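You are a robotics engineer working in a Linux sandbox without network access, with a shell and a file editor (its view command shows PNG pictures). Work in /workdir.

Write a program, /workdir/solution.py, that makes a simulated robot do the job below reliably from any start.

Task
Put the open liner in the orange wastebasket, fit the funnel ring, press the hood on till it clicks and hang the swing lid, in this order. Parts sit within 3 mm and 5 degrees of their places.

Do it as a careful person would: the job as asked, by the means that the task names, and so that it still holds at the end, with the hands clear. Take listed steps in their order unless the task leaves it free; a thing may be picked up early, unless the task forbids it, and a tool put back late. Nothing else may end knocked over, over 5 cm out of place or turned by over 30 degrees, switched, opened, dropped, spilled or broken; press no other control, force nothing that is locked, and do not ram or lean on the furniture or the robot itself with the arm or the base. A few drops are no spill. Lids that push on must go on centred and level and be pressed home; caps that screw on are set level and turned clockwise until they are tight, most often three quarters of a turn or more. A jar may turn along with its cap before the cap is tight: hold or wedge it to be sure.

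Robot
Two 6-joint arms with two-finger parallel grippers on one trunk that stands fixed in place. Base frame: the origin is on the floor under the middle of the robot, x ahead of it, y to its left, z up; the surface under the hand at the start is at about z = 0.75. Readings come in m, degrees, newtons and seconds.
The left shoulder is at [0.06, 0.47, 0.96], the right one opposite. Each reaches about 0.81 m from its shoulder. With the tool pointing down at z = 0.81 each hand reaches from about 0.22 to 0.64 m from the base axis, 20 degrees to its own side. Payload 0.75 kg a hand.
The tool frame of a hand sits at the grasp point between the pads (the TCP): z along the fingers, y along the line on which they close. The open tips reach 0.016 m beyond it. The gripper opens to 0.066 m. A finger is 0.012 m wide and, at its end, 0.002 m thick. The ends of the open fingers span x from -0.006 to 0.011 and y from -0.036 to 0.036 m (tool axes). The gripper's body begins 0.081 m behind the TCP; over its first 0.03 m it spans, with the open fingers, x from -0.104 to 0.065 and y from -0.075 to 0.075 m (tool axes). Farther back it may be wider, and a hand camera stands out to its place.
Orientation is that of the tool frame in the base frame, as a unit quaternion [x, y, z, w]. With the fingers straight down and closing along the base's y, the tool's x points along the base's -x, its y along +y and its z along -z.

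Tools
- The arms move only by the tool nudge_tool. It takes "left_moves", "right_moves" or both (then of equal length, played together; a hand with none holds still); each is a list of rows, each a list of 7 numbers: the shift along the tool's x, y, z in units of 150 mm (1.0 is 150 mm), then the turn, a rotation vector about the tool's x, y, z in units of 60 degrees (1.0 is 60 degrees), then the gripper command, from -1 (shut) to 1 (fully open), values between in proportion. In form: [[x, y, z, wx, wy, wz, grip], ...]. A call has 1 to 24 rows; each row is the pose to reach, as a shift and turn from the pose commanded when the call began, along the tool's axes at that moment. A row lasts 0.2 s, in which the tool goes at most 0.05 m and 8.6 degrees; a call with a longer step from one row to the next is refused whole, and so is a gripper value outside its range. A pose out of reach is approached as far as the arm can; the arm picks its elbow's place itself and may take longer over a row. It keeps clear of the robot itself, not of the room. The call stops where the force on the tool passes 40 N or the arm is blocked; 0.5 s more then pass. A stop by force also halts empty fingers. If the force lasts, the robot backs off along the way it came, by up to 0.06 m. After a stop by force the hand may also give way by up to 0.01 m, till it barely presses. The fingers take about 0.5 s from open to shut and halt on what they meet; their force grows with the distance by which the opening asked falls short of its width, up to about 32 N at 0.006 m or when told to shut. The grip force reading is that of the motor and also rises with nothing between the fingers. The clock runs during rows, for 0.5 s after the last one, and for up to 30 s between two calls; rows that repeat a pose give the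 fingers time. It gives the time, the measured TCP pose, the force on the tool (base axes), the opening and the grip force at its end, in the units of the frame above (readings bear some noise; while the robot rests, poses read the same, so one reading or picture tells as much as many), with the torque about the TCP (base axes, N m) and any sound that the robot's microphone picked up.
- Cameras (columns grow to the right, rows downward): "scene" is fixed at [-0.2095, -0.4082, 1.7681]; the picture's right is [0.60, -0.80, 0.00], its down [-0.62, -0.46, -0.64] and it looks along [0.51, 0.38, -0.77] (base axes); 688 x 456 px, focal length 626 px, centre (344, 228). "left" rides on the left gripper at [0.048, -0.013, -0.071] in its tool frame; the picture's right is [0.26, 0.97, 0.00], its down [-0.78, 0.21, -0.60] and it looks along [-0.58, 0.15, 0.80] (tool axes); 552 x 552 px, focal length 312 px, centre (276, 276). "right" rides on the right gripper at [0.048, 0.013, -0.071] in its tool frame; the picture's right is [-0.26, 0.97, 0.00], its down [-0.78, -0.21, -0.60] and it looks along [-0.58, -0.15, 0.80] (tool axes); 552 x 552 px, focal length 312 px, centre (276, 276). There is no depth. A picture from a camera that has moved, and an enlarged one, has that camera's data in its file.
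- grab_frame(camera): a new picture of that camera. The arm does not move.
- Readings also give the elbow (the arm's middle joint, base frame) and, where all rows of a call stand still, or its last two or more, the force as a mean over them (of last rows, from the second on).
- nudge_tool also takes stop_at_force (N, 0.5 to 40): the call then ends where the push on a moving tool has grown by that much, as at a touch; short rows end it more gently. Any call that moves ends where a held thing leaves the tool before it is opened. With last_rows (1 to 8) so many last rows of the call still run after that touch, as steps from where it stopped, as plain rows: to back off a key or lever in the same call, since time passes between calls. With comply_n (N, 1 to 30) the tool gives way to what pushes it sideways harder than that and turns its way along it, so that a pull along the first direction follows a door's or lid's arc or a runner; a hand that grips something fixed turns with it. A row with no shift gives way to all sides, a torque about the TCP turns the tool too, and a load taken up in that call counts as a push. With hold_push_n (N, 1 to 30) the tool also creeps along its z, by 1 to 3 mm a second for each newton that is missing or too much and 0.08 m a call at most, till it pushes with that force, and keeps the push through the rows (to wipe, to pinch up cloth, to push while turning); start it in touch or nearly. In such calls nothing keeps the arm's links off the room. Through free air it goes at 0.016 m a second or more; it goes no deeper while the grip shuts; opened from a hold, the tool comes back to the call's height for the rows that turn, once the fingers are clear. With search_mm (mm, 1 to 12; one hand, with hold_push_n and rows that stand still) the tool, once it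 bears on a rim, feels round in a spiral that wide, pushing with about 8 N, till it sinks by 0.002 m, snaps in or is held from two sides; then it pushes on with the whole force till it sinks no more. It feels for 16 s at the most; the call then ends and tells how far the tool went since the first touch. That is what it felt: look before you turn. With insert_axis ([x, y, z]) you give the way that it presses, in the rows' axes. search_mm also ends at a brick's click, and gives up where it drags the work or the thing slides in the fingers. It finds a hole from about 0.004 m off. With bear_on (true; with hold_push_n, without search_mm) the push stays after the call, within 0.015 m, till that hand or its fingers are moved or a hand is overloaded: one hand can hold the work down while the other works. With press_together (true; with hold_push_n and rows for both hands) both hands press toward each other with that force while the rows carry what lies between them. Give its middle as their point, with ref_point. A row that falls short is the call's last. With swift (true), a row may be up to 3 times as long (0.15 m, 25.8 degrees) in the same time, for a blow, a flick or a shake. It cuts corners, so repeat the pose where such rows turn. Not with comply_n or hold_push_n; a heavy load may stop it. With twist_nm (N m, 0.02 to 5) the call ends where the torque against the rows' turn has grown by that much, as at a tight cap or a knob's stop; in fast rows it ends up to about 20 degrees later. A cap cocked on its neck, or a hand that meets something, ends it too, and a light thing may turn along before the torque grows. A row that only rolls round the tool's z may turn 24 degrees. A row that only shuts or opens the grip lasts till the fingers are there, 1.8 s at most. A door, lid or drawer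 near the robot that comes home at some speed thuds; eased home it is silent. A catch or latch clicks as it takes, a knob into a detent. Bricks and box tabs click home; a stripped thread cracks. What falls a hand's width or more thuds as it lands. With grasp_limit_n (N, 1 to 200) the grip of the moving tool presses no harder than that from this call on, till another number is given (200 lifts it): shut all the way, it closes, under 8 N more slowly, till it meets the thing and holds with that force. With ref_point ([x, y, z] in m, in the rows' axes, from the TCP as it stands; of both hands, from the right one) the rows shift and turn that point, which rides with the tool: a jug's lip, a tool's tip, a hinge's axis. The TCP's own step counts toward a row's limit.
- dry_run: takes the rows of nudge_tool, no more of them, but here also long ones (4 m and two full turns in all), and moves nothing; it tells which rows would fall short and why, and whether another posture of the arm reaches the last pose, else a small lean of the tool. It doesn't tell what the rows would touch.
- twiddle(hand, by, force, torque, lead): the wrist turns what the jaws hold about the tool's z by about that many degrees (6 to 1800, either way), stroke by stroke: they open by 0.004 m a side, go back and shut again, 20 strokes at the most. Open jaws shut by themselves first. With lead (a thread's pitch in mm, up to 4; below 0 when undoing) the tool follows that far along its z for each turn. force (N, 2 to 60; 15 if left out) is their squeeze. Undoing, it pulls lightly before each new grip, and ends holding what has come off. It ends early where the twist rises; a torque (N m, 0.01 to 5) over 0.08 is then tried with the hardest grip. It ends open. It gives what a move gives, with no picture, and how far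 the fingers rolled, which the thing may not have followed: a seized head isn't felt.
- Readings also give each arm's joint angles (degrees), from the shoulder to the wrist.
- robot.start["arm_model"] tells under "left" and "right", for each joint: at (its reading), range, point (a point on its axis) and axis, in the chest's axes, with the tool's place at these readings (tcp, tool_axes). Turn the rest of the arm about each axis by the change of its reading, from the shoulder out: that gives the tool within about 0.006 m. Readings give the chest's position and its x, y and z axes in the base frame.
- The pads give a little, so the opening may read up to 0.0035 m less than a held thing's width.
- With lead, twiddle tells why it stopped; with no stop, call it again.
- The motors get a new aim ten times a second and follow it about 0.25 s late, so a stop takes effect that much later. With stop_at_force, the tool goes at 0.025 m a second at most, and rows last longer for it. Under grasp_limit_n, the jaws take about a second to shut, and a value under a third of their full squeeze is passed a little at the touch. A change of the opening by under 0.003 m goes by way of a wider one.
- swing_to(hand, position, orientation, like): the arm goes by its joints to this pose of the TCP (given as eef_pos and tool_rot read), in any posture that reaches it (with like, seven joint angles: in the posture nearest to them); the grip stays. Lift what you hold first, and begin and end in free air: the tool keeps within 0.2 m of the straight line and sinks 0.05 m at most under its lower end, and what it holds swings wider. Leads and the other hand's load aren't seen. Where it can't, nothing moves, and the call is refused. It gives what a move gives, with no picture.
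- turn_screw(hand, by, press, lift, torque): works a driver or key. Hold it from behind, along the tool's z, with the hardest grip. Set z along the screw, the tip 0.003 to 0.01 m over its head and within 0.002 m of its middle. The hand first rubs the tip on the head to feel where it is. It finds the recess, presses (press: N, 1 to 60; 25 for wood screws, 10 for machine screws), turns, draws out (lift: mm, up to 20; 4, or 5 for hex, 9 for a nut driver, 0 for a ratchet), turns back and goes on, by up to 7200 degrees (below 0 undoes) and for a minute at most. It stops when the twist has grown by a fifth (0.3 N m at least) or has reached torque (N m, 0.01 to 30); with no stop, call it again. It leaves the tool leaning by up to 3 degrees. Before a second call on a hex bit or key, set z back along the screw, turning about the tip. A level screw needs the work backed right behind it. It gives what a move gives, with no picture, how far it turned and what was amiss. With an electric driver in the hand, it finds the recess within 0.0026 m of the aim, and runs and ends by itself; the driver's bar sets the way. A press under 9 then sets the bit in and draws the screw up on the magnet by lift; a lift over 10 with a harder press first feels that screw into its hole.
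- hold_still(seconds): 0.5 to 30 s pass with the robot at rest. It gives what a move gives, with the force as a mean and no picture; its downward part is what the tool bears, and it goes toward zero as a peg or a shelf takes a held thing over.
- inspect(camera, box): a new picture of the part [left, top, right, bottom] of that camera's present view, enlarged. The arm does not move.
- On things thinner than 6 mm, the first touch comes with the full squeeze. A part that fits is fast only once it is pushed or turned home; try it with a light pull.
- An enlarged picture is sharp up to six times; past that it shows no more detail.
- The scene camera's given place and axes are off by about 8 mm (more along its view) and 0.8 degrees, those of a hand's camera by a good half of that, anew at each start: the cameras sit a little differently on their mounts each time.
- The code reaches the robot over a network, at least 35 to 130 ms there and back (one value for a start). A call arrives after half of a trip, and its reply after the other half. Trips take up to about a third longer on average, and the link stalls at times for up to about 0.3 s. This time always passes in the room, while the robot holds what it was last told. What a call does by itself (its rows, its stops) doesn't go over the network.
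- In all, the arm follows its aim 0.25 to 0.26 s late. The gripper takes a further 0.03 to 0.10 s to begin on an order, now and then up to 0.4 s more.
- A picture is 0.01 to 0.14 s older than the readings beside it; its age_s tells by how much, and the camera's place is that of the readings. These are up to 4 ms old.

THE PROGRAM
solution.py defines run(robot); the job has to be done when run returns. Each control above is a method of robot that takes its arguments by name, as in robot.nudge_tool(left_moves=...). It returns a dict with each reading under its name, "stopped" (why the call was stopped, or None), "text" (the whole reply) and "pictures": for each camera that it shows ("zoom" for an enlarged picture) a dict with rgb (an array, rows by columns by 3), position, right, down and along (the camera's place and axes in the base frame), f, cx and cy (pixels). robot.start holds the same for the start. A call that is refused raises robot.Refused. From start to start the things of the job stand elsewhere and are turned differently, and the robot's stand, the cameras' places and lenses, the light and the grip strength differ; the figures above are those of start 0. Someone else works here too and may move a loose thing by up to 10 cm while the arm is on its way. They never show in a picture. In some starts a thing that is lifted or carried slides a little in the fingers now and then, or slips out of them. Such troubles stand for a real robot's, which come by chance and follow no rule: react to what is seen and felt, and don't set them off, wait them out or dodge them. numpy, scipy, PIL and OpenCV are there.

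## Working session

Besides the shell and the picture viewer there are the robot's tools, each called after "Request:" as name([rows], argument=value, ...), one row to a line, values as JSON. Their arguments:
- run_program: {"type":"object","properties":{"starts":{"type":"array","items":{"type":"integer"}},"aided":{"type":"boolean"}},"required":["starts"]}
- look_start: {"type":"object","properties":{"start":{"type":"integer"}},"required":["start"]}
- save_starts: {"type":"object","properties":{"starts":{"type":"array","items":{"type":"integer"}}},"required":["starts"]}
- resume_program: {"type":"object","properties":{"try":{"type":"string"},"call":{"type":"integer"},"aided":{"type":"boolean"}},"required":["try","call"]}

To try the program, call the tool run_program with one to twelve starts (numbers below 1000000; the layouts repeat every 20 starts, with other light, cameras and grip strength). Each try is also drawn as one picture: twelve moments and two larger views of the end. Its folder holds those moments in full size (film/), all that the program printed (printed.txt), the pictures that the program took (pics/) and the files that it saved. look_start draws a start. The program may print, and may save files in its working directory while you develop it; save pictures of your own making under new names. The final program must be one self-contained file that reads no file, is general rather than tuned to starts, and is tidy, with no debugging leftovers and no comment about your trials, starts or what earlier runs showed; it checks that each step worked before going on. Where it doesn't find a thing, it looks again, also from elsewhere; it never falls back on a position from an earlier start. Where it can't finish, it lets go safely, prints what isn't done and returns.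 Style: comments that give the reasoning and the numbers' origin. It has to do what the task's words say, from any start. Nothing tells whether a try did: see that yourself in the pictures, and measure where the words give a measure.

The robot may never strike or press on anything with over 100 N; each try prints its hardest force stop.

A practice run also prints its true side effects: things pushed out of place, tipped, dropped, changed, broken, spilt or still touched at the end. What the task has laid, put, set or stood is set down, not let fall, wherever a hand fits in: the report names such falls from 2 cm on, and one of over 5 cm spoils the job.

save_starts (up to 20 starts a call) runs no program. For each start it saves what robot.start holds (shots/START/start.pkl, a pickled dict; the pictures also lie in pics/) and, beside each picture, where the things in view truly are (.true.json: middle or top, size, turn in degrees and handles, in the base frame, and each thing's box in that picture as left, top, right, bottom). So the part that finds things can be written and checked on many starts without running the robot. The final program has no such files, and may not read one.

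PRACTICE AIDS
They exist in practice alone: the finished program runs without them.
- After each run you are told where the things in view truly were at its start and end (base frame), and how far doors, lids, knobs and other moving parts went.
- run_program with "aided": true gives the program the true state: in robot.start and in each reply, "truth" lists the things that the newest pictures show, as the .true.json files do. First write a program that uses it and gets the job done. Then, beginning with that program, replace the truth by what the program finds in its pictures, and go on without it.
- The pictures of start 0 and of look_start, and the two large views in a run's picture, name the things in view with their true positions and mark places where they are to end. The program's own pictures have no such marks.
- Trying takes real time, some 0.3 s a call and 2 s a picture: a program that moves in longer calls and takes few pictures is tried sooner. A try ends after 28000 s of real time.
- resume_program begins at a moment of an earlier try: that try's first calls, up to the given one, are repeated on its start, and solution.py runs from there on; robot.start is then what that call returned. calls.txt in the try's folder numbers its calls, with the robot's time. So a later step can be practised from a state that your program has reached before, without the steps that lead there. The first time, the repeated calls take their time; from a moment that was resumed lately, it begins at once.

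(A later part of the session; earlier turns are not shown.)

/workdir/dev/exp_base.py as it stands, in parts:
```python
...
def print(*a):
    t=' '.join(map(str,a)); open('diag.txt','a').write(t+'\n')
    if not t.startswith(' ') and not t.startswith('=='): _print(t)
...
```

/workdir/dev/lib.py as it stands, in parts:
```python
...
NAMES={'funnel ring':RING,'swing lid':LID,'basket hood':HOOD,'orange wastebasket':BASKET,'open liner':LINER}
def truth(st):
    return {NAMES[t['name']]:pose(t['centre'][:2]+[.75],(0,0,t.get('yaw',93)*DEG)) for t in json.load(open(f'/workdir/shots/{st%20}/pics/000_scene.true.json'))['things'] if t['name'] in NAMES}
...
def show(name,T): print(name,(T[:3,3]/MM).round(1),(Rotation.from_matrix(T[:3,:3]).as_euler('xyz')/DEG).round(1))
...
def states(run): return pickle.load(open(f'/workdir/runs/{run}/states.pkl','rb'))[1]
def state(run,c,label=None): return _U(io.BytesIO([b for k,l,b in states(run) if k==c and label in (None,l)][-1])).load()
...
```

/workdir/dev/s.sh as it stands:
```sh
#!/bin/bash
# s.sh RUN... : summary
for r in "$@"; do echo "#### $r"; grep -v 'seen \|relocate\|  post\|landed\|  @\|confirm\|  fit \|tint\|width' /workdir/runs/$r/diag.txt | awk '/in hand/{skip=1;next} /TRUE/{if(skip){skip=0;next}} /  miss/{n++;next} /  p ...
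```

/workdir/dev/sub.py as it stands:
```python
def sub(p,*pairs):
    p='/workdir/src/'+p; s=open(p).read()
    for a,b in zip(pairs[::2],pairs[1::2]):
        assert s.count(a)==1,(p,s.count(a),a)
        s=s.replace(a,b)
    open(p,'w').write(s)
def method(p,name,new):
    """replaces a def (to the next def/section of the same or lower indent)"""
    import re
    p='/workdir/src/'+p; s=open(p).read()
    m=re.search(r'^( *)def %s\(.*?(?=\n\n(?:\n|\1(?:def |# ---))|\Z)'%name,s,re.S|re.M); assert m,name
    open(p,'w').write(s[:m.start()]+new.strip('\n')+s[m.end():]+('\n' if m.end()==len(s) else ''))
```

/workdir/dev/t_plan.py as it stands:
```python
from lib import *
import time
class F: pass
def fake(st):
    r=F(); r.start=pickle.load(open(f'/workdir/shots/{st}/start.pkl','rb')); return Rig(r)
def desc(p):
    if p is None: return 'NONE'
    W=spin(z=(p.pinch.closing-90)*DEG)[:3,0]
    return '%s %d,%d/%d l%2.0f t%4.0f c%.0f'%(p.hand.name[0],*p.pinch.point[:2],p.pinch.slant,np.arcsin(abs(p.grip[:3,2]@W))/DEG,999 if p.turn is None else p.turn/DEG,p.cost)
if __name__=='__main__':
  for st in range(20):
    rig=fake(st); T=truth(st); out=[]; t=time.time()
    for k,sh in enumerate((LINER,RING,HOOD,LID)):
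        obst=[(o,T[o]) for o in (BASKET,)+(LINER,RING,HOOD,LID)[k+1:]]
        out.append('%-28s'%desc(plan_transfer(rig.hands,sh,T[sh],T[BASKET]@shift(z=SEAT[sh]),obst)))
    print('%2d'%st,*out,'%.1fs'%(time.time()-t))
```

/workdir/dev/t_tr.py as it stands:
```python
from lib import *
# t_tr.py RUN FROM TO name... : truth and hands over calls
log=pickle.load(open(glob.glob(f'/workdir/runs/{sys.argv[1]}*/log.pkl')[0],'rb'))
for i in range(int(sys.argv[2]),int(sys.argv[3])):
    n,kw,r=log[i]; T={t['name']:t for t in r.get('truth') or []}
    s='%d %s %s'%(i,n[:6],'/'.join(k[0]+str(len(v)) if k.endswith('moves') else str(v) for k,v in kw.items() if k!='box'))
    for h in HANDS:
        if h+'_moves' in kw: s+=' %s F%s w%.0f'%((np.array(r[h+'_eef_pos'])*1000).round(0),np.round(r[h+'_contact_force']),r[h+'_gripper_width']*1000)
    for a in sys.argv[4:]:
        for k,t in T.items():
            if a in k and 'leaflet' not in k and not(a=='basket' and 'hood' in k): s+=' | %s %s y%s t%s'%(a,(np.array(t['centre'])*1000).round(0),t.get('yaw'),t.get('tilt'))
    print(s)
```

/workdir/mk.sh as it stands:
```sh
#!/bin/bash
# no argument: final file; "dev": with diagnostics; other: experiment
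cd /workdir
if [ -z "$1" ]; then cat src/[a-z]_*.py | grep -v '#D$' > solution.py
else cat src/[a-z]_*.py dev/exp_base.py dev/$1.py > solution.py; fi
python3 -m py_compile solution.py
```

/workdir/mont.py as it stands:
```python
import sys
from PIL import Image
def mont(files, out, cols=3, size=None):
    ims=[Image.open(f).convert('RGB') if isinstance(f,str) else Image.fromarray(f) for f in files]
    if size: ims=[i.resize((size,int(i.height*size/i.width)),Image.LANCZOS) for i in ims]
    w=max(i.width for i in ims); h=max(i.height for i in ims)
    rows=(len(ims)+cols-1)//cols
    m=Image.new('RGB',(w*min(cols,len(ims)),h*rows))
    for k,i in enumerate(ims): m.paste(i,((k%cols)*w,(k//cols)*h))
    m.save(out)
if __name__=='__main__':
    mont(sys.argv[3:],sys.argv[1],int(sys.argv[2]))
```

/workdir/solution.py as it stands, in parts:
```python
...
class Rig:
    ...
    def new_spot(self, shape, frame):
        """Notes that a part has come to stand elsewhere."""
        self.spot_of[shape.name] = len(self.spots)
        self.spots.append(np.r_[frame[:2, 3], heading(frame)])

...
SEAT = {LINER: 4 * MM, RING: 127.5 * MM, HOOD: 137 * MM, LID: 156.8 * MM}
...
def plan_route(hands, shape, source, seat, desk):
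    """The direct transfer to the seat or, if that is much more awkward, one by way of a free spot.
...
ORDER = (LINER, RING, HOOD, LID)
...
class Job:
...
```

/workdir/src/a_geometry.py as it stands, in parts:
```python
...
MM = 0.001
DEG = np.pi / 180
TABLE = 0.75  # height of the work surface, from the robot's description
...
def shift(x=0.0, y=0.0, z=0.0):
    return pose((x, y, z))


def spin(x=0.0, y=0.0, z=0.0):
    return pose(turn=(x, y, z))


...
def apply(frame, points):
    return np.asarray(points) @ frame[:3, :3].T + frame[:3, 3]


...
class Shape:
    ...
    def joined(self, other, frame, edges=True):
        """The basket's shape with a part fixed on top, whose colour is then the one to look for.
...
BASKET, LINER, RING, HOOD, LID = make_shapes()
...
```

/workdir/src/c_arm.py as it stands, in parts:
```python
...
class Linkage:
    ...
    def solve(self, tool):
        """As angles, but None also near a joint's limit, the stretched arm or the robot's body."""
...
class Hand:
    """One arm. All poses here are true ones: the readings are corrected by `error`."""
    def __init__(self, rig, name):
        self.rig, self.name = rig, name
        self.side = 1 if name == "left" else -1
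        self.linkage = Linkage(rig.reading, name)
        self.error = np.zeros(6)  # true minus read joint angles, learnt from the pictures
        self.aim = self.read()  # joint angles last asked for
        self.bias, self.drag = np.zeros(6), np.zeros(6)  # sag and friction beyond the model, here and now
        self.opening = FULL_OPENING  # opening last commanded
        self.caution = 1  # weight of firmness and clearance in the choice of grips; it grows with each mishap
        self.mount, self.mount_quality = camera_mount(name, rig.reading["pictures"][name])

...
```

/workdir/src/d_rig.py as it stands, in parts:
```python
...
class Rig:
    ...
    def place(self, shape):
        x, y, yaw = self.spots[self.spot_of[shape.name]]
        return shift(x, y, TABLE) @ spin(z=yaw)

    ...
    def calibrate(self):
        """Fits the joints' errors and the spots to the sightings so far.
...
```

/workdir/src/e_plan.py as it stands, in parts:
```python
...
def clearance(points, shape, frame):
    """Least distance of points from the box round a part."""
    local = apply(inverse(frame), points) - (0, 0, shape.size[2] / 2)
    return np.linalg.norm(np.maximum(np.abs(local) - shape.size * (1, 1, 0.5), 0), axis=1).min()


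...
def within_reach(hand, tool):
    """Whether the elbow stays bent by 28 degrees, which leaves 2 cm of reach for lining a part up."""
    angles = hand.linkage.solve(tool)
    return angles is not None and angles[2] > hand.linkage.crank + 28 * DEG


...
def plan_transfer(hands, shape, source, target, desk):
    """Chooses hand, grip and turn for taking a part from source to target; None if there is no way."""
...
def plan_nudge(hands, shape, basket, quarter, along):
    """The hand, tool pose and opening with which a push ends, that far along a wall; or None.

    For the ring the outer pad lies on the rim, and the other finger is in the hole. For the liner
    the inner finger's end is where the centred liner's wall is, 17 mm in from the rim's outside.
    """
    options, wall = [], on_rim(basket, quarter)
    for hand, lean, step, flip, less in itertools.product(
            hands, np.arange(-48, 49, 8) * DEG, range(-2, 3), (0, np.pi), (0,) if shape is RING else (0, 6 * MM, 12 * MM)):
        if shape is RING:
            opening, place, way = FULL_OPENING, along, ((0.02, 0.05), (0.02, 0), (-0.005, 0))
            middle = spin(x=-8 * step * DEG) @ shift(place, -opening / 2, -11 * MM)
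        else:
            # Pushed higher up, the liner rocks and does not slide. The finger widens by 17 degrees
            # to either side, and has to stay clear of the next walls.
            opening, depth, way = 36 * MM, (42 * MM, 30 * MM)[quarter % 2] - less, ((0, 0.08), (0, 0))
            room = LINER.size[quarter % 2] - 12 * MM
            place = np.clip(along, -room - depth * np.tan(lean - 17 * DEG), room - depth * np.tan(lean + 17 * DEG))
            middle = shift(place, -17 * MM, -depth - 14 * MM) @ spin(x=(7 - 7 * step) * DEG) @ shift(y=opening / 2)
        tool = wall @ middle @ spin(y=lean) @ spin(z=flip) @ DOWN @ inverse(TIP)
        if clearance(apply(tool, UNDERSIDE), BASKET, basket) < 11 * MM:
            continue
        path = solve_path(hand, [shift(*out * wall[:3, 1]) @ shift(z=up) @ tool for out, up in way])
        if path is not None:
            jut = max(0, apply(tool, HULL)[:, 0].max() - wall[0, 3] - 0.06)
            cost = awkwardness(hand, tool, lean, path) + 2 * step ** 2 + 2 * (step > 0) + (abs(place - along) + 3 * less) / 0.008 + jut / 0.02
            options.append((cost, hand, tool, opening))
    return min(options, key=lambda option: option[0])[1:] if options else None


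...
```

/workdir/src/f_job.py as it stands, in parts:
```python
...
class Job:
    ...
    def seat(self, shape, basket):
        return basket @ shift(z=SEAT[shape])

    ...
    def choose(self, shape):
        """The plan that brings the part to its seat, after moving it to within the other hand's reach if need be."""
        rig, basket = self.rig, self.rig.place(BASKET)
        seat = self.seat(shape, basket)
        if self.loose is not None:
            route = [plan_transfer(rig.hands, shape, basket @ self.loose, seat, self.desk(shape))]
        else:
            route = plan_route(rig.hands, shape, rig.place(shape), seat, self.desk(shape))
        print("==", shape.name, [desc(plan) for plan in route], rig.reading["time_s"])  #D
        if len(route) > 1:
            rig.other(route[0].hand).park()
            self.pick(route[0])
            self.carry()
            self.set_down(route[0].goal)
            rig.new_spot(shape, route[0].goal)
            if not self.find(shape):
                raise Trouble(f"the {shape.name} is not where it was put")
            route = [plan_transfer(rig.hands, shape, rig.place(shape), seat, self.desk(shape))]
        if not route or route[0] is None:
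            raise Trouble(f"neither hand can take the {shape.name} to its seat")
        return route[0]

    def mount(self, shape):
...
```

```bash
cd /workdir && dev/s.sh 040_start160 040_start162 040_start159; for r in runs/040*; do echo $r; sed -n '1,/complete/p' $r/diag.txt | tail -6 | cut -c1-120; grep -h 'relocate' $r/diag.txt | sed -n 3,6p; done
```

```text
#### 040_start160
== liner ['l 46,46/0 l 0 t -4 c2'] 76.5
(2 looks) sits [2.2 0.5 -0.0 | 0.0 0.0 -1.8]
 TRUE liner [ -2. -1. -13.] yaw tilt 0 0.886
== nudge right 1 3.1 [11.3 0.9 -41.8 | 7.0 8.0 0.5] 181.5
 gauge 0.036 0.0
 TRUE liner [ -2. -1. -13.] yaw tilt 0 0.887
 sits [1.8 0.5 -0.0 | 0.0 0.0 -1.5]
 TRUE liner [ -2. -1. -13.] yaw tilt 0 0.886
== nudge right 1 2.6 [11.6 0.9 -41.8 | 7.0 8.0 0.5] 246.3
 gauge 0.036 0.1
 TRUE liner [ -1. -1. -12.] yaw tilt 0 0.887
 sits [1.1 0.3 -0.0 | 0.0 -0.0 -1.3]
 TRUE liner [ -1. -1. -13.] yaw tilt 0 0.886
== funnel ring ['r 0,50/35 l 0 t 999 c10'] 314.1
(2 looks) went in [0.1 1.1 3.4 | -1.1 0.2 -0.0] highest 4.8 [-0.7, 0.9, 0.7]
 sits [-0.5 -1.5 1.8 | 0.0 -0.0 -0.9]
 TRUE funnel ring [ 2. 2. 65.] yaw -1.0 tilt 0 0 
== hood ['r 61,0/0 l16 t 177 c2'] 449.6
(2 looks) went in [-1.7 3.6 1.3 | -0.5 1.1 -1.2] highest 3.4 [4.3, 6.7, 0.0]
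 sits [0.2 -1.3 2.4 | 0.5 -0.1 -0.1]
 TRUE hood [ 0. 0. 92.] yaw 0.0 tilt 0 0 
 press [55.0 -57.0 18.0 | 23.6 27.5 95.9] [-55.0 57.0 18.0 | 31.1 0.2 -176.5]
 push 0.75 [-2.2, 2.0, 8.5] [-0.3, -0.5, 7.0] [ 2.2 -1.3 6.2] [1.3 0.9 4.7]
 !! 290 nudge_tool snap None
 push 1.0 [-0.9, 0.3, 7.9] [-0.4, -1.8, 8.2] [ 2.4 -1.3 5.5] [1.1 1.3 4. ]
== swing lid ['l 0,0/0 l16 t -80 c5'] 602.7
(2 looks) went in [0.8 -0.2 0.6 | -0.7 -0.2 0.3] highest 1.3 [2.0, -2.0, 0.8]
 sits [1.0 0.1 1.3 | 0.3 0.0 -0.0]
 TRUE swing lid [ -1. 1. 106.] yaw 0.0 tilt 0 0 
Done.
cpu 74
#### 040_start162
== liner ['l 37,46/0 l24 t -3 c10'] 77.6
(3 looks) sits [2.6 1.5 -0.0 | 0.0 0.0 -0.4]
 TRUE liner [ -3. -2. -13.] yaw tilt 0 0.886
== nudge right 1 2.9 [2.3 0.9 -41.8 | 7.0 8.0 0.5] 198.4
 gauge 0.036 0.1
 TRUE liner [ -2. -2. -13.] yaw tilt 0 0.886
 sits [1.8 0.9 -0.0 | 0.0 0.0 -0.8]
 TRUE liner [ -2. -2. -13.] yaw tilt 0 0.886
== nudge right 1 2.3 [6.4 0.9 -41.8 | 7.0 8.0 0.5] 267.5
 gauge 0.036 0.2
 TRUE liner [ -0. -1. -13.] yaw tilt 0 0.887
 sits [0.5 0.4 -0.0 | 0.0 -0.0 -1.6]
 TRUE liner [ -1. -1. -13.] yaw tilt 0 0.886
== funnel ring ['r 0,47/40 l 8 t 30 c4'] 334.4
(2 looks) went in [-0.7 1.1 1.7 | -0.8 0.2 -0.1] highest 2.9 [-1.5, -2.3, -0.8]
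 sits [0.9 -1.6 2.7 | 0.6 0.2 -1.0]
 TRUE funnel ring [ 1. 3. 65.] yaw 0.0 tilt 0 0 
== hood ['r 61,0/0 l16 t 25 c1'] 461.9
(2 looks) went in [2.3 -3.4 3.2 | 0.4 -0.9 -0.5] highest 4.9 [1.3, 3.4, 0.0]
 sits [0.8 -1.1 2.8 | 0.6 0.2 -0.9]
 TRUE hood [ 0. 0. 92.] yaw 0.0 tilt 0 0 
 press [55.0 -57.0 18.0 | -2.2 31.9 7.8] [-55.0 57.0 18.0 | -23.5 17.4 164.5]
 push 0.75 [-7.0, 5.8, 7.7] [-0.9, -0.9, 8.3] [ 2.8 -1.4 9.5] [1.3 1.2 5.6]
 !! 297 nudge_tool snap None
 push 1.0 [3.8, -1.2, 12.4] [0.4, 0.6, 10.4] [ 2.7 -1.1 9.1] [0.7 1.4 4.3]
== swing lid ['l 0,0/0 l16 t 108 c1', 'l 0,0/0 l40 t -8 c4'] 637.4
(2 looks) went in [0.3 0.4 1.7 | -0.5 -0.5 0.2] highest 2.6 [1.1, -1.0, 0.2]
 sits [-0.2 0.6 0.9 | 0.0 0.0 0.1]
 TRUE swing lid [ -1. -1. 106.] yaw -1.0 tilt 0 0 
Done.
cpu 102
#### 040_start159
== liner ['l 40,46/0 l16 t -18 c7'] 72.6
(3 looks) sits [1.2 1.1 -0.0 | 0.1 0.0 -2.6]
 TRUE liner [ -1.7 -1.5 -13. ] yaw tilt 0 0.886
== nudge right 1 2.6 [26.3 0.9 -41.8 | 7.0 -0.0 -0.0] 186.4
 gauge 0.0359 0.0
 TRUE liner [ -0.7 -1.2 -12. ] yaw tilt 0 0.888
 sits [0.9 1.2 -0.0 | 0.1 0.0 -2.3]
 TRUE liner [ -0.7 -1.2 -13. ] yaw tilt 0 0.886
== funnel ring ['r 62,-20/35 l 8 t -64 c8'] 251.1
(3 looks) went in [0.1 0.4 3.5 | -0.5 1.1 0.6] highest 5.4 [0.5, -0.4, -1.5]
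 sits [2.1 1.9 1.9 | -0.6 0.2 0.3]
 TRUE funnel ring [-1.9 -0.5 65. ] yaw 0.0 tilt 0 0 
== hood ['r 61,0/0 l 0 t 135 c1'] 387.9
(2 looks) went in [-3.3 -3.7 -0.9 | -0.4 0.1 0.5] highest -0.2 [1.8, 2.9, -0.8]
 sits [1.4 2.4 1.9 | -0.5 0.0 0.8]
 TRUE hood [ 0. 0. 92.] yaw 0.0 tilt 0 0 
 press [55.0 57.0 18.0 | -1.5 20.0 8.3] [-55.0 -57.0 18.0 | 30.4 1.4 -172.1]
 push 0.75 [-0.5, 0.3, 9.2] [-0.5, -1.4, 6.1] [ 1.9 -2.6 8.5] [1. 2. 5.]
 !! 275 nudge_tool snap None
 push 1.0 [0.0, 2.2, 11.1] [-0.2, -1.6, 8.5] [ 2.1 -2.5 7.9] [1. 1.8 3.7]
== swing lid ['l 0,0/0 l32 t-215 c8'] 563.7
(2 looks) went in [0.6 -0.3 0.4 | 0.2 0.5 0.0] highest 1.1 [0.9, -0.9, -0.2]
 sits [-1.6 0.6 0.8 | 0.3 0.3 -0.1]
 TRUE swing lid [ 1. 0.3 106. ] yaw 0.0 tilt 0 0 
Done.
cpu 89
runs/040_start159
  relocate 0.77/166 [-0.6 -7.2 0.0 | 0.0 -0.0 0.2]
  relocate 0.90/165 [-0.3 -5.4 0.0 | 0.0 -0.0 0.7]
  seen left wastebasket 2 [1.2 1.0 2.1 | 1.0 -0.5 0.3]
  relocate 0.95/176 [6.4 -4.6 -0.0 | 0.0 0.0 -0.3]
  seen right wastebasket 2 [-3.4 1.0 -2.8 | 0.6 1.4 -0.2]
  @ 24 complete
  relocate 0.90/165 [-0.3 -5.4 0.0 | 0.0 -0.0 0.7]
  relocate 0.95/176 [6.4 -4.6 -0.0 | 0.0 0.0 -0.3]
  relocate 0.95/275 [-3.9 0.6 -0.0 | -0.0 -0.0 -0.4]
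  relocate 0.90/322 [-1.6 -2.9 -0.0 | 0.0 -0.0 -0.1]
runs/040_start160
  seen right funnel ring 3 [-0.1 -0.1 2.7 | -0.3 -0.0 -0.1]
  relocate 0.98/167 [-3.5 3.7 0.0 | -0.0 -0.0 0.5]
  seen left wastebasket 2 [1.3 -2.8 1.4 | -1.0 -0.9 0.4]
  relocate 0.95/176 [1.9 -7.8 -0.0 | 0.0 0.0 -0.7]
  seen right wastebasket 2 [0.1 1.4 -2.7 | 1.2 0.2 -0.5]
  @ 24 complete
  relocate 0.90/272 [-4.7 1.4 -0.0 | -0.0 -0.0 -0.6]
  relocate 0.70/316 [0.1 -1.6 0.0 | -0.0 0.0 0.8]
  relocate 0.79/321 [2.5 0.9 -0.0 | 0.0 -0.0 -0.7]
  relocate 0.76/272 [0.2 -2.4 0.0 | -0.0 0.0 1.0]
runs/040_start161
  seen right funnel ring 3 [-0.1 -0.5 1.3 | 0.2 0.1 0.0]
  relocate 0.97/176 [5.6 2.9 0.0 | -0.0 0.0 0.6]
  seen left wastebasket 1 [-1.4 -1.7 2.7 | -0.7 1.0 0.5]
  relocate 0.98/176 [-0.5 -7.4 -0.0 | 0.0 -0.0 0.1]
  seen right wastebasket 1 [1.1 1.5 -3.3 | 1.2 -0.3 0.1]
  @ 24 complete
  relocate 0.95/275 [-0.6 0.8 -0.0 | -0.0 -0.0 -0.1]
  relocate 0.93/247 [-2.8 0.5 -0.0 | -0.0 -0.0 -0.1]
  relocate 0.71/342 [-1.4 0.9 0.0 | -0.0 -0.0 0.2]
  relocate 0.92/342 [9.1 0.2 0.0 | -0.0 -0.0 0.4]
runs/040_start162
  seen right funnel ring 3 [0.4 -0.2 1.7 | -0.3 -0.1 -0.1]
  relocate 0.94/163 [-2.7 6.9 0.0 | -0.0 -0.0 1.3]
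  seen left wastebasket 2 [3.2 -1.5 2.9 | -1.3 -1.3 0.8]
  relocate 0.99/165 [0.4 -6.5 -0.0 | 0.0 0.0 -0.6]
  seen right wastebasket 2 [-1.1 2.1 -2.5 | 1.1 0.2 -0.4]
  @ 24 complete
  relocate 0.95/270 [-3.8 5.0 -0.0 | -0.0 -0.0 0.2]
  relocate 0.85/317 [0.9 3.4 0.0 | -0.0 0.0 -0.7]
  relocate 0.83/313 [-4.4 6.7 0.0 | -0.0 -0.0 0.1]
  relocate 0.83/313 [-4.3 6.6 0.0 | -0.0 -0.0 0.1]
runs/040_start183
  seen right wastebasket 1 [0.0 1.3 -1.1 | -0.1 0.5 0.2]
  relocate 0.98/176 [0.3 -0.2 0.0 | -0.0 -0.0 0.7]
  seen left wastebasket 1 [1.4 -1.5 1.8 | -0.5 -0.4 0.4]
  relocate 0.99/176 [-7.3 -7.3 -0.0 | 0.0 -0.0 0.6]
  seen right wastebasket 1 [1.5 1.8 -0.7 | 1.3 -1.3 0.5]
  @ 24 complete
  relocate 0.91/252 [-1.4 3.9 -0.0 | -0.0 -0.0 0.4]
  relocate 0.93/331 [-0.2 -0.4 -0.0 | -0.0 0.0 -0.2]
  relocate 0.89/318 [0.7 0.1 0.0 | -0.0 -0.0 -0.7]
  relocate 0.95/318 [-5.4 -4.7 0.0 | 0.0 -0.0 0.7]
runs/040_start203
  seen right wastebasket 2 [0.6 1.4 -2.5 | 0.0 0.6 -0.5]
  relocate 0.99/176 [2.4 -0.4 0.0 | -0.0 -0.0 0.1]
  seen left wastebasket 2 [0.7 -2.6 2.8 | -0.7 0.0 0.0]
  relocate 0.96/166 [-5.7 -9.4 -0.0 | 0.0 -0.0 -0.3]
  seen right wastebasket 2 [1.3 2.0 -2.4 | 1.6 -1.0 -0.2]
  @ 24 complete
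  relocate 0.94/273 [-1.8 1.4 -0.0 | -0.0 -0.0 0.4]
  relocate 0.82/331 [1.1 -1.0 -0.0 | -0.0 0.0 -0.4]
  relocate 0.82/331 [1.3 -0.9 -0.0 | -0.0 0.0 -0.3]
  relocate 0.71/331 [-5.2 1.2 -0.0 | -0.0 -0.0 0.2]
```

```bash
cd /workdir/dev && grep '  @' ../runs/040_start183/diag.txt | tail -12 | tr '\n' ' '; cat > t_x.py <<'E'
from t_plan import *
Hand.park=lambda s:None
k=[c for c,l,b in states('040_start183') if l=='complete'][-1]
job,args=state('040_start183',k,'complete'); rig=job.rig; shape=LID; hands=rig.hands
desk=job.desk(LID); seat=job.seat(LID,rig.place(BASKET)); src=rig.place(LID)
show('seat',seat); show('src',src); print(desk.spots,desk.middle,desk.front,[h.caution for h in hands],[(h.error/DEG).round(1) for h in hands])
for h in hands: print(desc(plan_transfer([h],LID,src,seat,desk)))
for (x, y), yaw, aside in itertools.product(desk.spots, np.arange(0, 180, 20) * DEG, (0, -0.04)):
    halt = shift(x, y + aside * np.sign(y - seat[1, 3]), TABLE) @ spin(z=yaw)
    halt[0, 3] += min(0, desk.front - apply(halt, shape.points)[:, 0].min())
    c=min(clearance(apply(halt, shape.points), *other) for other in desk.things)
    if c<.02: continue
    second = plan_transfer(hands, shape, halt, seat, desk); first=plan_transfer(hands, shape, src, halt, desk)
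    if first or second: print(halt[:2,3].round(3),round(yaw/DEG),'%.0f'%(c/MM),desc(first),desc(second))
E
python3 t_x.py
```

```text
  @ 324 insert   @ 374 release   @ 378 inspect   @ 385 press   @ 407 complete   @ 407 take_stock   @ 415 take_stock   @ 423 take_stock   @ 431 take_stock   @ 439 take_stock   @ 447 take_stock   @ 455 take_stock seat [481.4 -92.3 906.8] [  0.    0.  161.6]
src [425.1 306.  750. ] [ 0.  0. 95.]
[array([0.42506285, 0.30596442]), array([0.47094913, 0.05601048]), array([ 0.54466635, -0.32388243]), array([ 0.50507179, -0.53735272])] [ 0.48542992 -0.11830527] 0.37430515732494213 [1, 1] [array([-0.4, -0.3,  0.3,  1. , -0.2, -0.5]), array([ 0.8,  0. ,  0.1, -2.4, -0.3,  0.3])]
NONE
NONE
[0.425 0.306] 0 264 l 0,0/0 l 0 t  85 c1 NONE
[0.425 0.266] 0 224 l 0,0/0 l 0 t  85 c1 NONE
[0.425 0.306] 20 250 l 0,0/0 l 0 t -75 c0 NONE
[0.425 0.266] 20 211 l 0,0/0 l 0 t -75 c0 NONE
[0.425 0.306] 40 238 l 0,0/0 l 0 t -55 c0 NONE
[0.425 0.266] 40 199 l 0,0/0 l 0 t -55 c0 NONE
[0.425 0.306] 60 237 l 0,0/0 l 0 t -35 c0 NONE
[0.425 0.266] 60 197 l 0,0/0 l 0 t -35 c0 NONE
[0.425 0.306] 80 244 l 0,0/0 l 0 t -15 c0 NONE
[0.425 0.266] 80 204 l 0,0/0 l 0 t -15 c0 NONE
[0.425 0.306] 100 244 l 0,0/0 l 0 t   5 c0 NONE
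[0.425 0.266] 100 204 l 0,0/0 l 0 t   5 c0 NONE
[0.425 0.306] 120 237 l 0,0/0 l 0 t  25 c0 NONE
[0.425 0.266] 120 197 l 0,0/0 l 0 t  25 c0 NONE
[0.425 0.306] 140 238 l 0,0/0 l 0 t  45 c0 NONE
[0.425 0.266] 140 198 l 0,0/0 l 8 t  45 c0 NONE
[0.425 0.306] 160 250 l 0,0/0 l 8 t  65 c1 NONE
[0.425 0.266] 160 210 l 0,0/0 l 8 t  65 c1 NONE
[ 0.441 -0.324] 0 104 NONE r 0,0/0 l24 t -18 c2
[ 0.441 -0.284] 0 66 NONE r 0,0/0 l32 t -18 c2
[ 0.445 -0.324] 20 93 NONE r 0,0/0 l16 t -38 c3
[ 0.445 -0.284] 20 55 NONE r 0,0/0 l16 t -38 c3
[ 0.448 -0.324] 40 90 NONE r 0,0/0 l16 t -58 c3
[ 0.448 -0.284] 40 52 NONE r 0,0/0 l16 t -58 c3
[ 0.443 -0.324] 60 99 NONE r 0,0/0 l16 t -78 c3
[ 0.443 -0.284] 60 61 NONE r 0,0/0 l16 t -78 c3
[ 0.429 -0.324] 80 103 NONE r 0,0/0 l16 t -98 c4
[ 0.429 -0.284] 80 66 NONE r 0,0/0 l16 t -98 c4
[ 0.429 -0.324] 100 97 NONE r 0,0/0 l16 t-118 c4
[ 0.429 -0.284] 100 59 NONE r 0,0/0 l16 t  62 c4
[ 0.443 -0.324] 120 93 NONE r 0,0/0 l16 t  42 c4
[ 0.443 -0.284] 120 55 NONE r 0,0/0 l24 t-138 c5
[ 0.448 -0.324] 140 100 NONE r 0,0/0 l32 t  22 c2
[ 0.448 -0.284] 140 62 NONE r 0,0/0 l16 t  22 c3
[ 0.445 -0.324] 160 117 NONE r 0,0/0 l32 t   2 c2
[ 0.445 -0.284] 160 79 NONE r 0,0/0 l32 t   2 c2
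[ 0.441 -0.537] 0 313 NONE r 0,0/0 l16 t -18 c3
[ 0.441 -0.497] 0 273 NONE r 0,0/0 l16 t -18 c3
[ 0.445 -0.537] 20 299 NONE r 0,0/0 l32 t 142 c3
[ 0.445 -0.497] 20 259 NONE r 0,0/0 l32 t 142 c3
[ 0.448 -0.537] 40 294 NONE r 0,0/0 l32 t 122 c3
[ 0.448 -0.497] 40 255 NONE r 0,0/0 l32 t 122 c3
[ 0.443 -0.537] 60 302 NONE r 0,0/0 l32 t 102 c3
[ 0.443 -0.497] 60 264 NONE r 0,0/0 l32 t 102 c3
[ 0.429 -0.537] 80 306 NONE r 0,0/0 l32 t  82 c3
[ 0.429 -0.497] 80 268 NONE r 0,0/0 l32 t  82 c3
[ 0.429 -0.537] 100 300 NONE r 0,0/0 l32 t  62 c3
[ 0.429 -0.497] 100 262 NONE r 0,0/0 l32 t  62 c3
[ 0.443 -0.537] 120 295 NONE r 0,0/0 l32 t  42 c2
[ 0.443 -0.497] 120 257 NONE r 0,0/0 l32 t  42 c2
[ 0.448 -0.537] 140 303 NONE r 0,0/0 l24 t  22 c2
[ 0.448 -0.497] 140 265 NONE r 0,0/0 l32 t  22 c2
[ 0.445 -0.537] 160 320 NONE r 0,0/0 l16 t   2 c3
[ 0.445 -0.497] 160 282 NONE r 0,0/0 l16 t   2 c3
```

```bash
cd /workdir/dev && cat > t_cal.py <<'E'
from lib import *
for run in sorted(glob.glob('/workdir/runs/040*')):
    run=run.split('/')[-1]; st=int(run.split('start')[1]); T=truth(st)
    k=[c for c,l,b in states(run) if l=='complete'][0]
    for drop in (0,2):
        job,_=state(run,k,'complete'); rig=job.rig
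        if drop:
            rig.sightings=rig.sightings[:-2]
            for _ in range(3): rig.calibrate()
        o=[]
        for s in (BASKET,LINER,RING,HOOD,LID):
            d=(rig.place(s)-T[s])[:2,3]/MM; o.append('%5.1f %5.1f'%tuple(d))
        print(run[4:],drop,' | '.join(o),*[(h.error/DEG).round(1) for h in rig.hands])
    k=[c for c,l,b in states(run) if l=='complete'][-1]
    job,_=state(run,k,'complete'); print(' '*60,*[(h.error/DEG).round(1) for h in job.rig.hands])
E
python3 t_cal.py
```

```text
start159 0  15.4  -2.1 |  16.5  -8.3 |  13.1  -3.0 |  10.0  -3.8 |  14.4  -4.1 [ 0.9  0.6 -2.1 -1.  -1.2  6.9] [-1.3 -0.4  0.2  0.2 -1.9  0.3]
start159 2  16.7  -2.4 |  16.6  -6.7 |  12.8  -3.9 |   8.7  -4.3 |  13.8  -3.0 [ 1.   0.4 -1.9 -1.  -1.1  6.8] [-1.6 -0.3  0.3  0.3 -1.9  0.3]
                                                             [ 0.4  0.3 -1.5 -0.9 -1.5  6.7] [-0.8 -0.3  0.1 -0.  -1.4  0.9]
start160 0   4.1  -0.5 |   9.2  -2.9 |   3.9  -1.3 |   2.0  -0.8 |   0.5  -1.0 [ 0.4  0.3 -1.4 -0.8  0.7  0.1] [-0.3 -1.5  1.8  0.6 -2.2  1.8]
start160 2   5.6  -0.1 |  10.9  -1.7 |   4.6  -0.8 |   2.8  -0.5 |   1.9   0.4 [ 0.8  0.3 -1.3 -0.8  0.6  0.7] [-0.4 -1.1  1.5  0.7 -2.1  1.9]
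                                                             [ 0.4  0.1 -0.8 -0.5  0.4  0.2] [-0.1 -0.7  0.7  0.5 -1.9  1.8]
start161 0   3.7   1.2 |   0.4   5.1 |   2.8   0.7 |   2.9   0.1 |   0.2   2.4 [ 0.   0.2 -1.3  1.8  1.7  2.3] [-0.6 -0.6  0.8  2.2 -2.  -5.2]
start161 2   3.8   2.4 |   2.3   5.2 |   2.4   1.7 |   2.8   1.1 |   1.5   2.6 [ 0.2  0.  -1.2  1.8  1.6  2.5] [-0.5 -0.3  0.5  2.2 -2.  -5. ]
                                                             [ 0.   0.  -0.5  2.   1.3  2.4] [-0.5 -0.2  0.3  2.1 -1.9 -5.2]
start162 0   6.3   1.1 |  11.3   0.2 |   3.3   1.4 |   0.2   1.1 |   9.3   3.3 [-1.3  0.1 -1.5  2.  -1.3 -2.6] [-1.9 -1.6  1.8  4.7 -1.6 -0.8]
start162 2   9.6   0.3 |  14.0   2.9 |   4.8   0.1 |   0.7  -0.2 |  11.0   6.3 [-0.8 -0.1 -1.2  2.1 -1.5 -2.4] [-2.3 -1.2  1.4  4.8 -1.4 -0.8]
                                                             [-0.9  0.  -0.8  1.5 -2.2 -1.8] [-2.1 -0.9  0.7  4.6 -0.9 -0.6]
start183 0  -3.0   0.6 |  -2.6   3.5 |  -1.8   1.7 |  -1.1   1.5 |  -3.7   2.9 [-0.7 -0.3  0.   1.3  0.4 -1.1] [ 1.  -0.6  0.8 -2.2 -0.6  0.4]
start183 2  -0.3  -0.5 |  -0.4   4.1 |  -1.1  -0.1 |  -1.0  -0.2 |  -3.1   2.7 [-0.4 -0.3  0.   1.2  0.3 -0.6] [ 0.8 -0.5  0.7 -2.2 -0.6  0.3]
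                                                             [-0.4 -0.3  0.3  1.  -0.2 -0.5] [ 0.8  0.   0.1 -2.4 -0.3  0.3]
start203 0  -1.7  -3.0 |   0.1  -4.0 |  -4.0  -2.1 |  -3.7  -2.0 |  -1.0  -1.4 [-0.8 -0.2 -0.5  1.2  0.3 -0.8] [ 0.8 -0.6  0.7 -2.4 -0.3  0.9]
start203 2   1.3  -3.8 |   2.4  -2.8 |  -2.8  -3.5 |  -3.0  -3.4 |   0.1  -0.6 [-0.4 -0.3 -0.3  1.2  0.2 -0.4] [ 0.6 -0.4  0.4 -2.5 -0.2  0.8]
                                                             [-0.3 -0.1 -0.1  1.  -0.  -0.4] [ 0.7 -0.1  0.2 -2.5 -0.3  0.6]
```

```bash
cd /workdir/dev && cat > t_x.py <<'E'
from t_plan import *
import lib
Hand.park=lambda s:None
k=[c for c,l,b in states('040_start183') if l=='complete'][-1]
job,args=state('040_start183',k,'complete'); rig=job.rig; shape=LID; hands=rig.hands
desk=job.desk(LID); seat=job.seat(LID,rig.place(BASKET)); src=rig.place(LID)
for (x, y), yaw, aside in itertools.product(desk.spots[1:2], np.arange(0, 180, 20) * DEG, (0.05,0.025,0)):
    halt = shift(x, y + aside * np.sign(y - seat[1, 3]), TABLE) @ spin(z=yaw)
    halt[0, 3] += min(0, desk.front - apply(halt, shape.points)[:, 0].min())
    c=min(clearance(apply(halt, shape.points), *other) for other in desk.things)
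    second = plan_transfer(hands, shape, halt, seat, desk); first=plan_transfer(hands, shape, src, halt, desk)
    print(halt[:2,3].round(3),round(yaw/DEG),'%.0f'%(c/MM),desc(first),desc(second))
for a in (28,24,20,16):
    def wr(hand,tool):
        angles = hand.linkage.solve(tool)
        return angles is not None and angles[2] > hand.linkage.crank + a * DEG
    lib.within_reach=wr
    print(a,desc(plan_transfer(hands,LID,src,seat,desk)))
E
python3 t_x.py
```

```text
[0.441 0.106] 0 64 l 0,0/0 l 8 t -95 c1 NONE
[0.441 0.081] 0 39 l 0,0/0 l16 t -95 c4 NONE
[0.441 0.056] 0 14 l 0,0/0 l24 t 999 c8 r 0,0/0 l48 t -18 c11
[0.445 0.106] 20 51 l 0,0/0 l16 t -75 c2 r 0,0/0 l48 t -38 c10
[0.445 0.081] 20 28 l 0,0/0 l 8 t 285 c6 NONE
[0.445 0.056] 20 5 l 0,0/0 l24 t 999 c9 NONE
[0.448 0.106] 40 38 l 0,0/0 l 8 t -55 c5 NONE
[0.448 0.081] 40 14 l 0,0/0 l32 t -55 c10 NONE
[0.448 0.056] 40 0 NONE NONE
[0.443 0.106] 60 43 l 0,0/0 l16 t -35 c1 NONE
[0.443 0.081] 60 19 l 0,0/0 l16 t -35 c3 NONE
[0.443 0.056] 60 0 l 0,0/0 l32 t -35 c4 NONE
[0.429 0.106] 80 45 l 0,0/0 l 8 t -15 c0 NONE
[0.429 0.081] 80 20 l 0,0/0 l16 t -15 c1 NONE
[0.429 0.056] 80 1 l 0,0/0 l24 t -15 c1 NONE
[0.429 0.106] 100 46 l 0,0/0 l 8 t   5 c0 NONE
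[0.429 0.081] 100 22 l 0,0/0 l 8 t   5 c1 r 0,0/0 l48 t 999 c16
[0.429 0.056] 100 0 l 0,0/0 l24 t   5 c1 r 0,0/0 l48 t 999 c15
[0.443 0.106] 120 37 l 0,0/0 l 8 t  25 c0 r 0,0/0 l48 t 999 c15
[0.443 0.081] 120 13 l 0,0/0 l16 t  25 c1 NONE
[0.443 0.056] 120 0 l 0,0/0 l32 t  25 c2 NONE
[0.448 0.106] 140 47 l 0,0/0 l16 t  45 c4 NONE
[0.448 0.081] 140 24 NONE NONE
[0.448 0.056] 140 0 NONE NONE
[0.445 0.106] 160 62 l 0,0/0 l 8 t  65 c1 NONE
[0.445 0.081] 160 39 l 0,0/0 l40 t-115 c4 NONE
[0.445 0.056] 160 15 l 0,0/0 l40 t-115 c6 NONE
28 NONE
24 l 0,0/0 l56 t 999 c22
20 l 0,0/0 l56 t 999 c22
16 l 0,0/0 l56 t 999 c22
```

```bash
cd /workdir/dev && nproc && cat > ed.py <<'E'
from sub import *
sub('e_plan.py',
'''    """Whether the elbow stays bent by 28 degrees, which leaves 2 cm of reach for lining a part up."""
    angles = hand.linkage.solve(tool)
    return angles is not None and angles[2] > hand.linkage.crank + 28 * DEG''',
'''    """Whether the elbow stays bent enough to leave some reach for lining a part up."""
    angles = hand.linkage.solve(tool)
    return angles is not None and angles[2] > hand.linkage.crank + hand.reserve''',
'np.arange(0, 180, 20) * DEG, (0, -0.04)):','np.arange(0, 180, 20) * DEG, (0, -0.04, 0.025, 0.05)):',
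'''    the inner finger's end is where the centred liner's wall is, 17 mm in from the rim's outside.
''','''    the inner finger's end is 15.5 mm in from the rim's outside: 1.5 mm beyond the centred liner's
    wall, which gives by that much before the liner slides.
''',
'shift(place, -17 * MM, -depth - 14 * MM)','shift(place, -15.5 * MM, -depth - 14 * MM)')
sub('c_arm.py',
'''        self.mount, self.mount_quality = camera''','''        self.reserve = 28 * DEG  # the elbow's least bend in a plan; this much leaves 2 cm of reach
        self.mount, self.mount_quality = camera''')
sub('f_job.py',
'''        if not route or route[0] is None:
            raise''','''        if not route or route[0] is None:
            for hand in rig.hands:
                hand.reserve -= 7 * DEG
            raise''')
E
python3 ed.py; grep -h -B1 -A0 "xx" /dev/null; cat > t_mv.py <<'E'
from lib import *
# disturbances and slips seen in the logs
for run in sorted(glob.glob('/workdir/runs/0[2-9]*')):
    try: log=pickle.load(open(run+'/log.pkl','rb'))
    except Exception: continue
    last={}
    for i,(n,kw,r) in enumerate(log):
        for t in r.get('truth') or []:
            if t['name'] in NAMES:
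                c=np.array(t['centre']); p=last.get(t['name'])
                if p is not None and .012<np.linalg.norm(c-p[0])<.15 and abs(c[2]-p[0][2])<.002 and c[2]<.83 and i-p[2]<400:
                    print(run[-12:],i,t['name'],p[0],((c-p[0])/MM).round(),p[1],t.get('yaw'))
                last[t['name']]=(c,t.get('yaw'),i)
E
time python3 t_mv.py
```

```text
2
024_start107 31 open liner [0.42  0.055 0.808] [14. 17.  1.] None None
024_start107 35 open liner [0.435 0.073 0.808] [ 6. 18.  0.] None None
026_start119 276 basket hood [ 0.328 -0.544  0.778] [-29. -59.   0.] 120.0 119.0
027_start123 33 open liner [0.463 0.061 0.809] [-11.  14.  -1.] None None
035_start137 123 funnel ring [ 0.44  -0.153  0.762] [-53.  11.   0.] -106.0 -104.0
038_start143 63 open liner [0.434 0.058 0.808] [-22.  11.   0.] None None
038_start143 114 open liner [0.411 0.069 0.808] [-26.   4.   0.] None None
038_start154 104 funnel ring [ 0.475 -0.242  0.762] [ 51. -20.   0.] -111.0 -111.0
039_start158 94 funnel ring [ 0.439 -0.246  0.762] [ 76. -16.   0.] -113.0 -114.0
039_start174 401 swing lid [0.369 0.393 0.772] [-16. -79.   0.] -86.0 -89.0
040_start183 41 open liner [0.47  0.056 0.809] [-10.   7.   0.] None None
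040_start203 283 basket hood [ 0.504 -0.537  0.778] [-15. -62.   1.] -53.0 -52.0
040_start203 284 basket hood [ 0.489 -0.599  0.779] [ -4. -14.   0.] -52.0 -51.0
040_start203 285 basket hood [ 0.485 -0.613  0.779] [ -3. -12.  -1.] -51.0 -51.0
real	0m7.361s
user	0m3.017s
sys	0m3.583s
```

```bash
cd /workdir/dev && cat > t_mc.py <<'E'
from t_plan import *
from multiprocessing import Pool
Hand.park=lambda s:None
def one(a):
    st,seed=a; rng=np.random.default_rng(st*100+seed)
    rig=fake(st); T=truth(st); out=[]; t=time.time()
    T[BASKET]=shift(*rng.normal(0,.005,2))@T[BASKET]@spin(z=rng.normal(0,2)*DEG)
    front=min(apply(f,s.points)[:,0].min() for s,f in T.items())
    for k,sh in enumerate(ORDER):
        U=dict(T)
        while seed:
            an=rng.uniform(0,2*np.pi); d=rng.uniform(.05,.09)*np.array([np.cos(an),np.sin(an)]); U[sh]=shift(*d)@T[sh]; P=apply(U[sh],sh.points)
            if P[:,0].min()>front-.02 and min(clearance(P,o,T[o]) for o in (BASKET,)+ORDER[k+1:])>.02: break
        job=Job.__new__(Job); job.rig=rig; job.stack=BASKET; [rig.new_spot(*e) for e in U.items()]
        for o in ORDER[:k]: job.stack=job.stack.joined(o,shift(z=SEAT[o]))
        job.fitted={o:None for o in ORDER[:k]}
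        for res in (28,21,14):
            for h in rig.hands: h.reserve=res*DEG
            r=plan_route(rig.hands,sh,U[sh],T[BASKET]@shift(z=SEAT[sh]),job.desk(sh))
            if r: break
        if not r or res<28 or max(p.cost for p in r)>20: out.append(sh.name[-4:]+' %s r%d '%(((U[sh]-T[sh])[:2,3]/MM).round(),res)+(' + '.join(map(desc,r)) or 'NOROUTE'))
    return '%2d/%d '%a+' | '.join(out)+' %.0fs'%(time.time()-t)
if __name__=='__main__':
    for seed in range(3):
        for st in range(20): print(one((st,seed)),flush=True)
E
nohup nice -n 19 python3 t_mc.py > mc.txt 2>&1 &
cd /workdir; sed -n 1,60p src/a_geometry.py; ./mk.sh; awk 'length>120{print FILENAME":"FNR": "length}' src/[a-z]_*.py | wc -l; awk 'length>120' solution.py | wc -l; wc solution.py; python3 -m pyflakes solution.py 2>&1 | head
```

```text
import collections
import contextlib
import copy
import itertools

import cv2
import numpy as np
from scipy.spatial.transform import Rotation

MM = 0.001
DEG = np.pi / 180
TABLE = 0.75  # height of the work surface, from the robot's description
HANDS = ("left", "right")


# ---------------------------------------------------------------- rigid motions

def pose(position=(0, 0, 0), turn=(0, 0, 0)):
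    """4 x 4 pose from a position and a rotation vector."""
    result = np.eye(4)
    result[:3, :3] = Rotation.from_rotvec(turn).as_matrix()
    result[:3, 3] = position
    return result


def shift(x=0.0, y=0.0, z=0.0):
    return pose((x, y, z))


def spin(x=0.0, y=0.0, z=0.0):
    return pose(turn=(x, y, z))


def inverse(frame):
    result = np.eye(4)
    result[:3, :3] = frame[:3, :3].T
    result[:3, 3] = -frame[:3, :3].T @ frame[:3, 3]
    return result


def apply(frame, points):
    return np.asarray(points) @ frame[:3, :3].T + frame[:3, 3]


def offset(frame, other):
    """Shift and rotation vector that lead from frame to other, in the frame's axes."""
    step = inverse(frame) @ other
    return np.r_[step[:3, 3], Rotation.from_matrix(step[:3, :3]).as_rotvec()]


def moved(frame, step):
    """The reverse of offset."""
    return frame @ pose(step[:3], step[3:])


def from_axes(x, y, z, position):
    """Pose from axes that are rounded, hence not quite square to each other."""
    return pose(position, Rotation.from_matrix(np.c_[x, y, z]).as_rotvec())


24
16
  1904  13571 102801 solution.py
python3.13: No module named pyflakes
```

```bash
cd /workdir && grep -B6 -A6 "left the tool" runs/023_start9/diag.txt runs/014_start9/diag.txt | cut -c1-190 | head -50; cd dev; python3 t_tr.py 040_start161 394 403 "swing lid"; awk 'length>120{print FNR": "$0}' ../solution.py
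```

```text
runs/023_start9/diag.txt-  relocate 0.86/191 [1.0 1.5 -0.0 | -0.0 0.0 -0.5]
runs/023_start9/diag.txt-  seen left swing lid 0 [-0.2 0.2 -0.2 | -0.2 0.3 -0.3]
runs/023_start9/diag.txt-  confirm 0.91/162 [-1.7 -0.2 0.3 | -0.0 0.1 -0.0]
runs/023_start9/diag.txt-  confirm 0.91/149 [-0.5 -0.0 -0.0 | -0.0 0.1 -0.1]
runs/023_start9/diag.txt-  landed [-0.4 0.8 0.1 | -0.0 -0.1 0.0]
runs/023_start9/diag.txt-  width 0.0048 33.3
runs/023_start9/diag.txt:  !! 50 nudge_tool None stopped in row 18 (left hand): the held thing left the tool; the commanded pose is now the measured one
runs/023_start9/diag.txt:Trouble: a move ended early (stopped in row 18 (left hand): the held thing left the tool; the commanded pose is now the measured one).
runs/023_start9/diag.txt-  @ 297 take_stock
runs/023_start9/diag.txt-  @ 297 release
runs/023_start9/diag.txt-  resync [-1.88306074  1.16269209 -0.34642598  1.47325662  0.59672829 -1.29392791]
runs/023_start9/diag.txt-  seen left wastebasket 9 [0.9 -0.7 3.6 | 0.3 0.6 0.3]
runs/023_start9/diag.txt-Trouble: the swing lid is not to be seen.
runs/023_start9/diag.txt-giving up the swing lid is not in place after 2 tries
--
runs/014_start9/diag.txt-  seen left wastebasket 1 [-0.5 -0.5 2.6 | -0.1 -0.1 0.3]
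runs/014_start9/diag.txt-  seen right funnel ring 4 [-0.1 -0.0 0.9 | -0.1 -0.2 -0.1]
runs/014_start9/diag.txt-  confirm 1.00/218 [-1.0 0.3 0.3 | 0.0 -0.1 0.0]
runs/014_start9/diag.txt-  confirm 0.99/158 [-0.2 -0.4 0.3 | -0.1 0.0 0.0]
runs/014_start9/diag.txt-  landed [-0.7 -0.6 -0.2 | -0.1 0.1 -0.0]
runs/014_start9/diag.txt-  width 0.0086 32.8
runs/014_start9/diag.txt:  !! 68 nudge_tool None stopped in row 9 (right hand): the held thing left the tool; the commanded pose is now the measured one
runs/014_start9/diag.txt:TROUBLE the right arm was stopped: stopped in row 9 (right hand): the held thing left the tool; the commanded pose is now the measured one
runs/014_start9/diag.txt-cpu 24
394 nudge_ l6 [347. 349. 800.] F[ 1.  0. -1.] w29 | swing lid [344. 348. 772.] y-95.0 t0
395 grab_f left | swing lid [344. 348. 772.] y-95.0 t0
396 nudge_ l4 [347. 349. 800.] F[ 0. -1.  0.] w5 | swing lid [343. 348. 772.] y-95.0 t0
397 nudge_ l6 [342. 348. 835.] F[-1.  0. -5.] w5 | swing lid [339. 348. 806.] y-95.0 t1
398 nudge_ l12 [ 345.  345. 1008.] F[ 0.  0. -5.] w5 | swing lid [344. 346. 968.] y-95.0 t1
399 nudge_ l18 [ 363.  254. 1012.] F[ 6. -4.  1.] w0 | swing lid [360. 258. 772.] y-93.0 t0
400 nudge_ l4 [ 361.  254. 1012.] F[ 6. -3.  1.] w20 | swing lid [360. 258. 772.] y-93.0 t0
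401 nudge_ l11 [ 240.  443. 1144.] F[ 3. -2.  5.] w20 | swing lid [360. 258. 772.] y-93.0 t0
402 nudge_ r20 [ 239. -456. 1142.] F[4. 2. 4.] w66 | swing lid [360. 258. 772.] y-93.0 t0
226: UNDERSIDE = np.concatenate([np.linspace((x0, side * y, z0), (x1, side * y, z1), 8) for side in (-1, 0, 1) for x0, x1, y, z0, z1 in (
373:             drop = sum(np.sign(k) * sample(self.colour(tint), line[:, 1:-1] - k * normal[:, None]) for k in (-4, -2, 2, 4))
629:         lean = np.arctan2(np.hypot(x, y), z) - np.arctan2(self.fore * np.sin(bend), self.upper + self.fore * np.cos(bend))
641:         if (((x < 0.195) & (z < 0.835)) | ((np.hypot(x - self.base[0, 3], y - self.base[1, 3]) < 0.11) & (z < 1))).any():
869:             data = self.robot.inspect(camera=hand.name, box=[u - half, v - half, u + half, v + half])["pictures"]["zoom"]
1044:             yield pinch, wall @ spin(x=-pinch.slant * DEG) @ spin(y=lean) @ spin(z=flip) @ DOWN @ inverse(TIP), abs(lean)
1147:             options += [Plan(hand, shape, pinch, grip, source, goal, way, cost + (5 if way is None else abs(way) / (150 * DEG)))
1212:         options.append(((0.5 if start is None else 2) * square - 2.5 * distance + 5 * min(room, 0.11) - 0.1 * abs(angles[3]) - steep / 40, tool))
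1255:             hands, np.arange(-48, 49, 8) * DEG, range(-2, 3), (0, np.pi), (0,) if shape is RING else (0, 6 * MM, 12 * MM)):
1272:             cost = awkwardness(hand, tool, lean, path) + 2 * step ** 2 + 2 * (step > 0) + (abs(place - along) + 3 * less) / 0.008 + jut / 0.02
1576:         tint = max(colour_share(picture, Body(frame, FIXED, shape), [Body(basket, FIXED, self.stack)]) for picture in watching)
1609:                 within_reach(plan.hand, plan.goal @ way_in(HOOD, corner)[0] @ plan.grip), corner @ (jut + 0.7 * MM * side)))
1613:         frames = [seat @ step for step in way_in(shape, side * across if shape in (LINER, RING) else side, max(droop, 7))]
1650:             axis = unit(np.cross((plan.grip @ TIP)[:3, 3] * (plan.pinch.closing == 0, plan.pinch.closing == 90, 0), (0, 0, -1)))
1680:             observer, view = plan_overhead([self.observer, self.rig.other(self.observer)], apply(self.basket, (0, 0, 0.14)))
1713:             options.append(((ends.max() < 1.8 * MM, self.pushed.count(quarter), -ends.max()), quarter, ends.max(), along))
```

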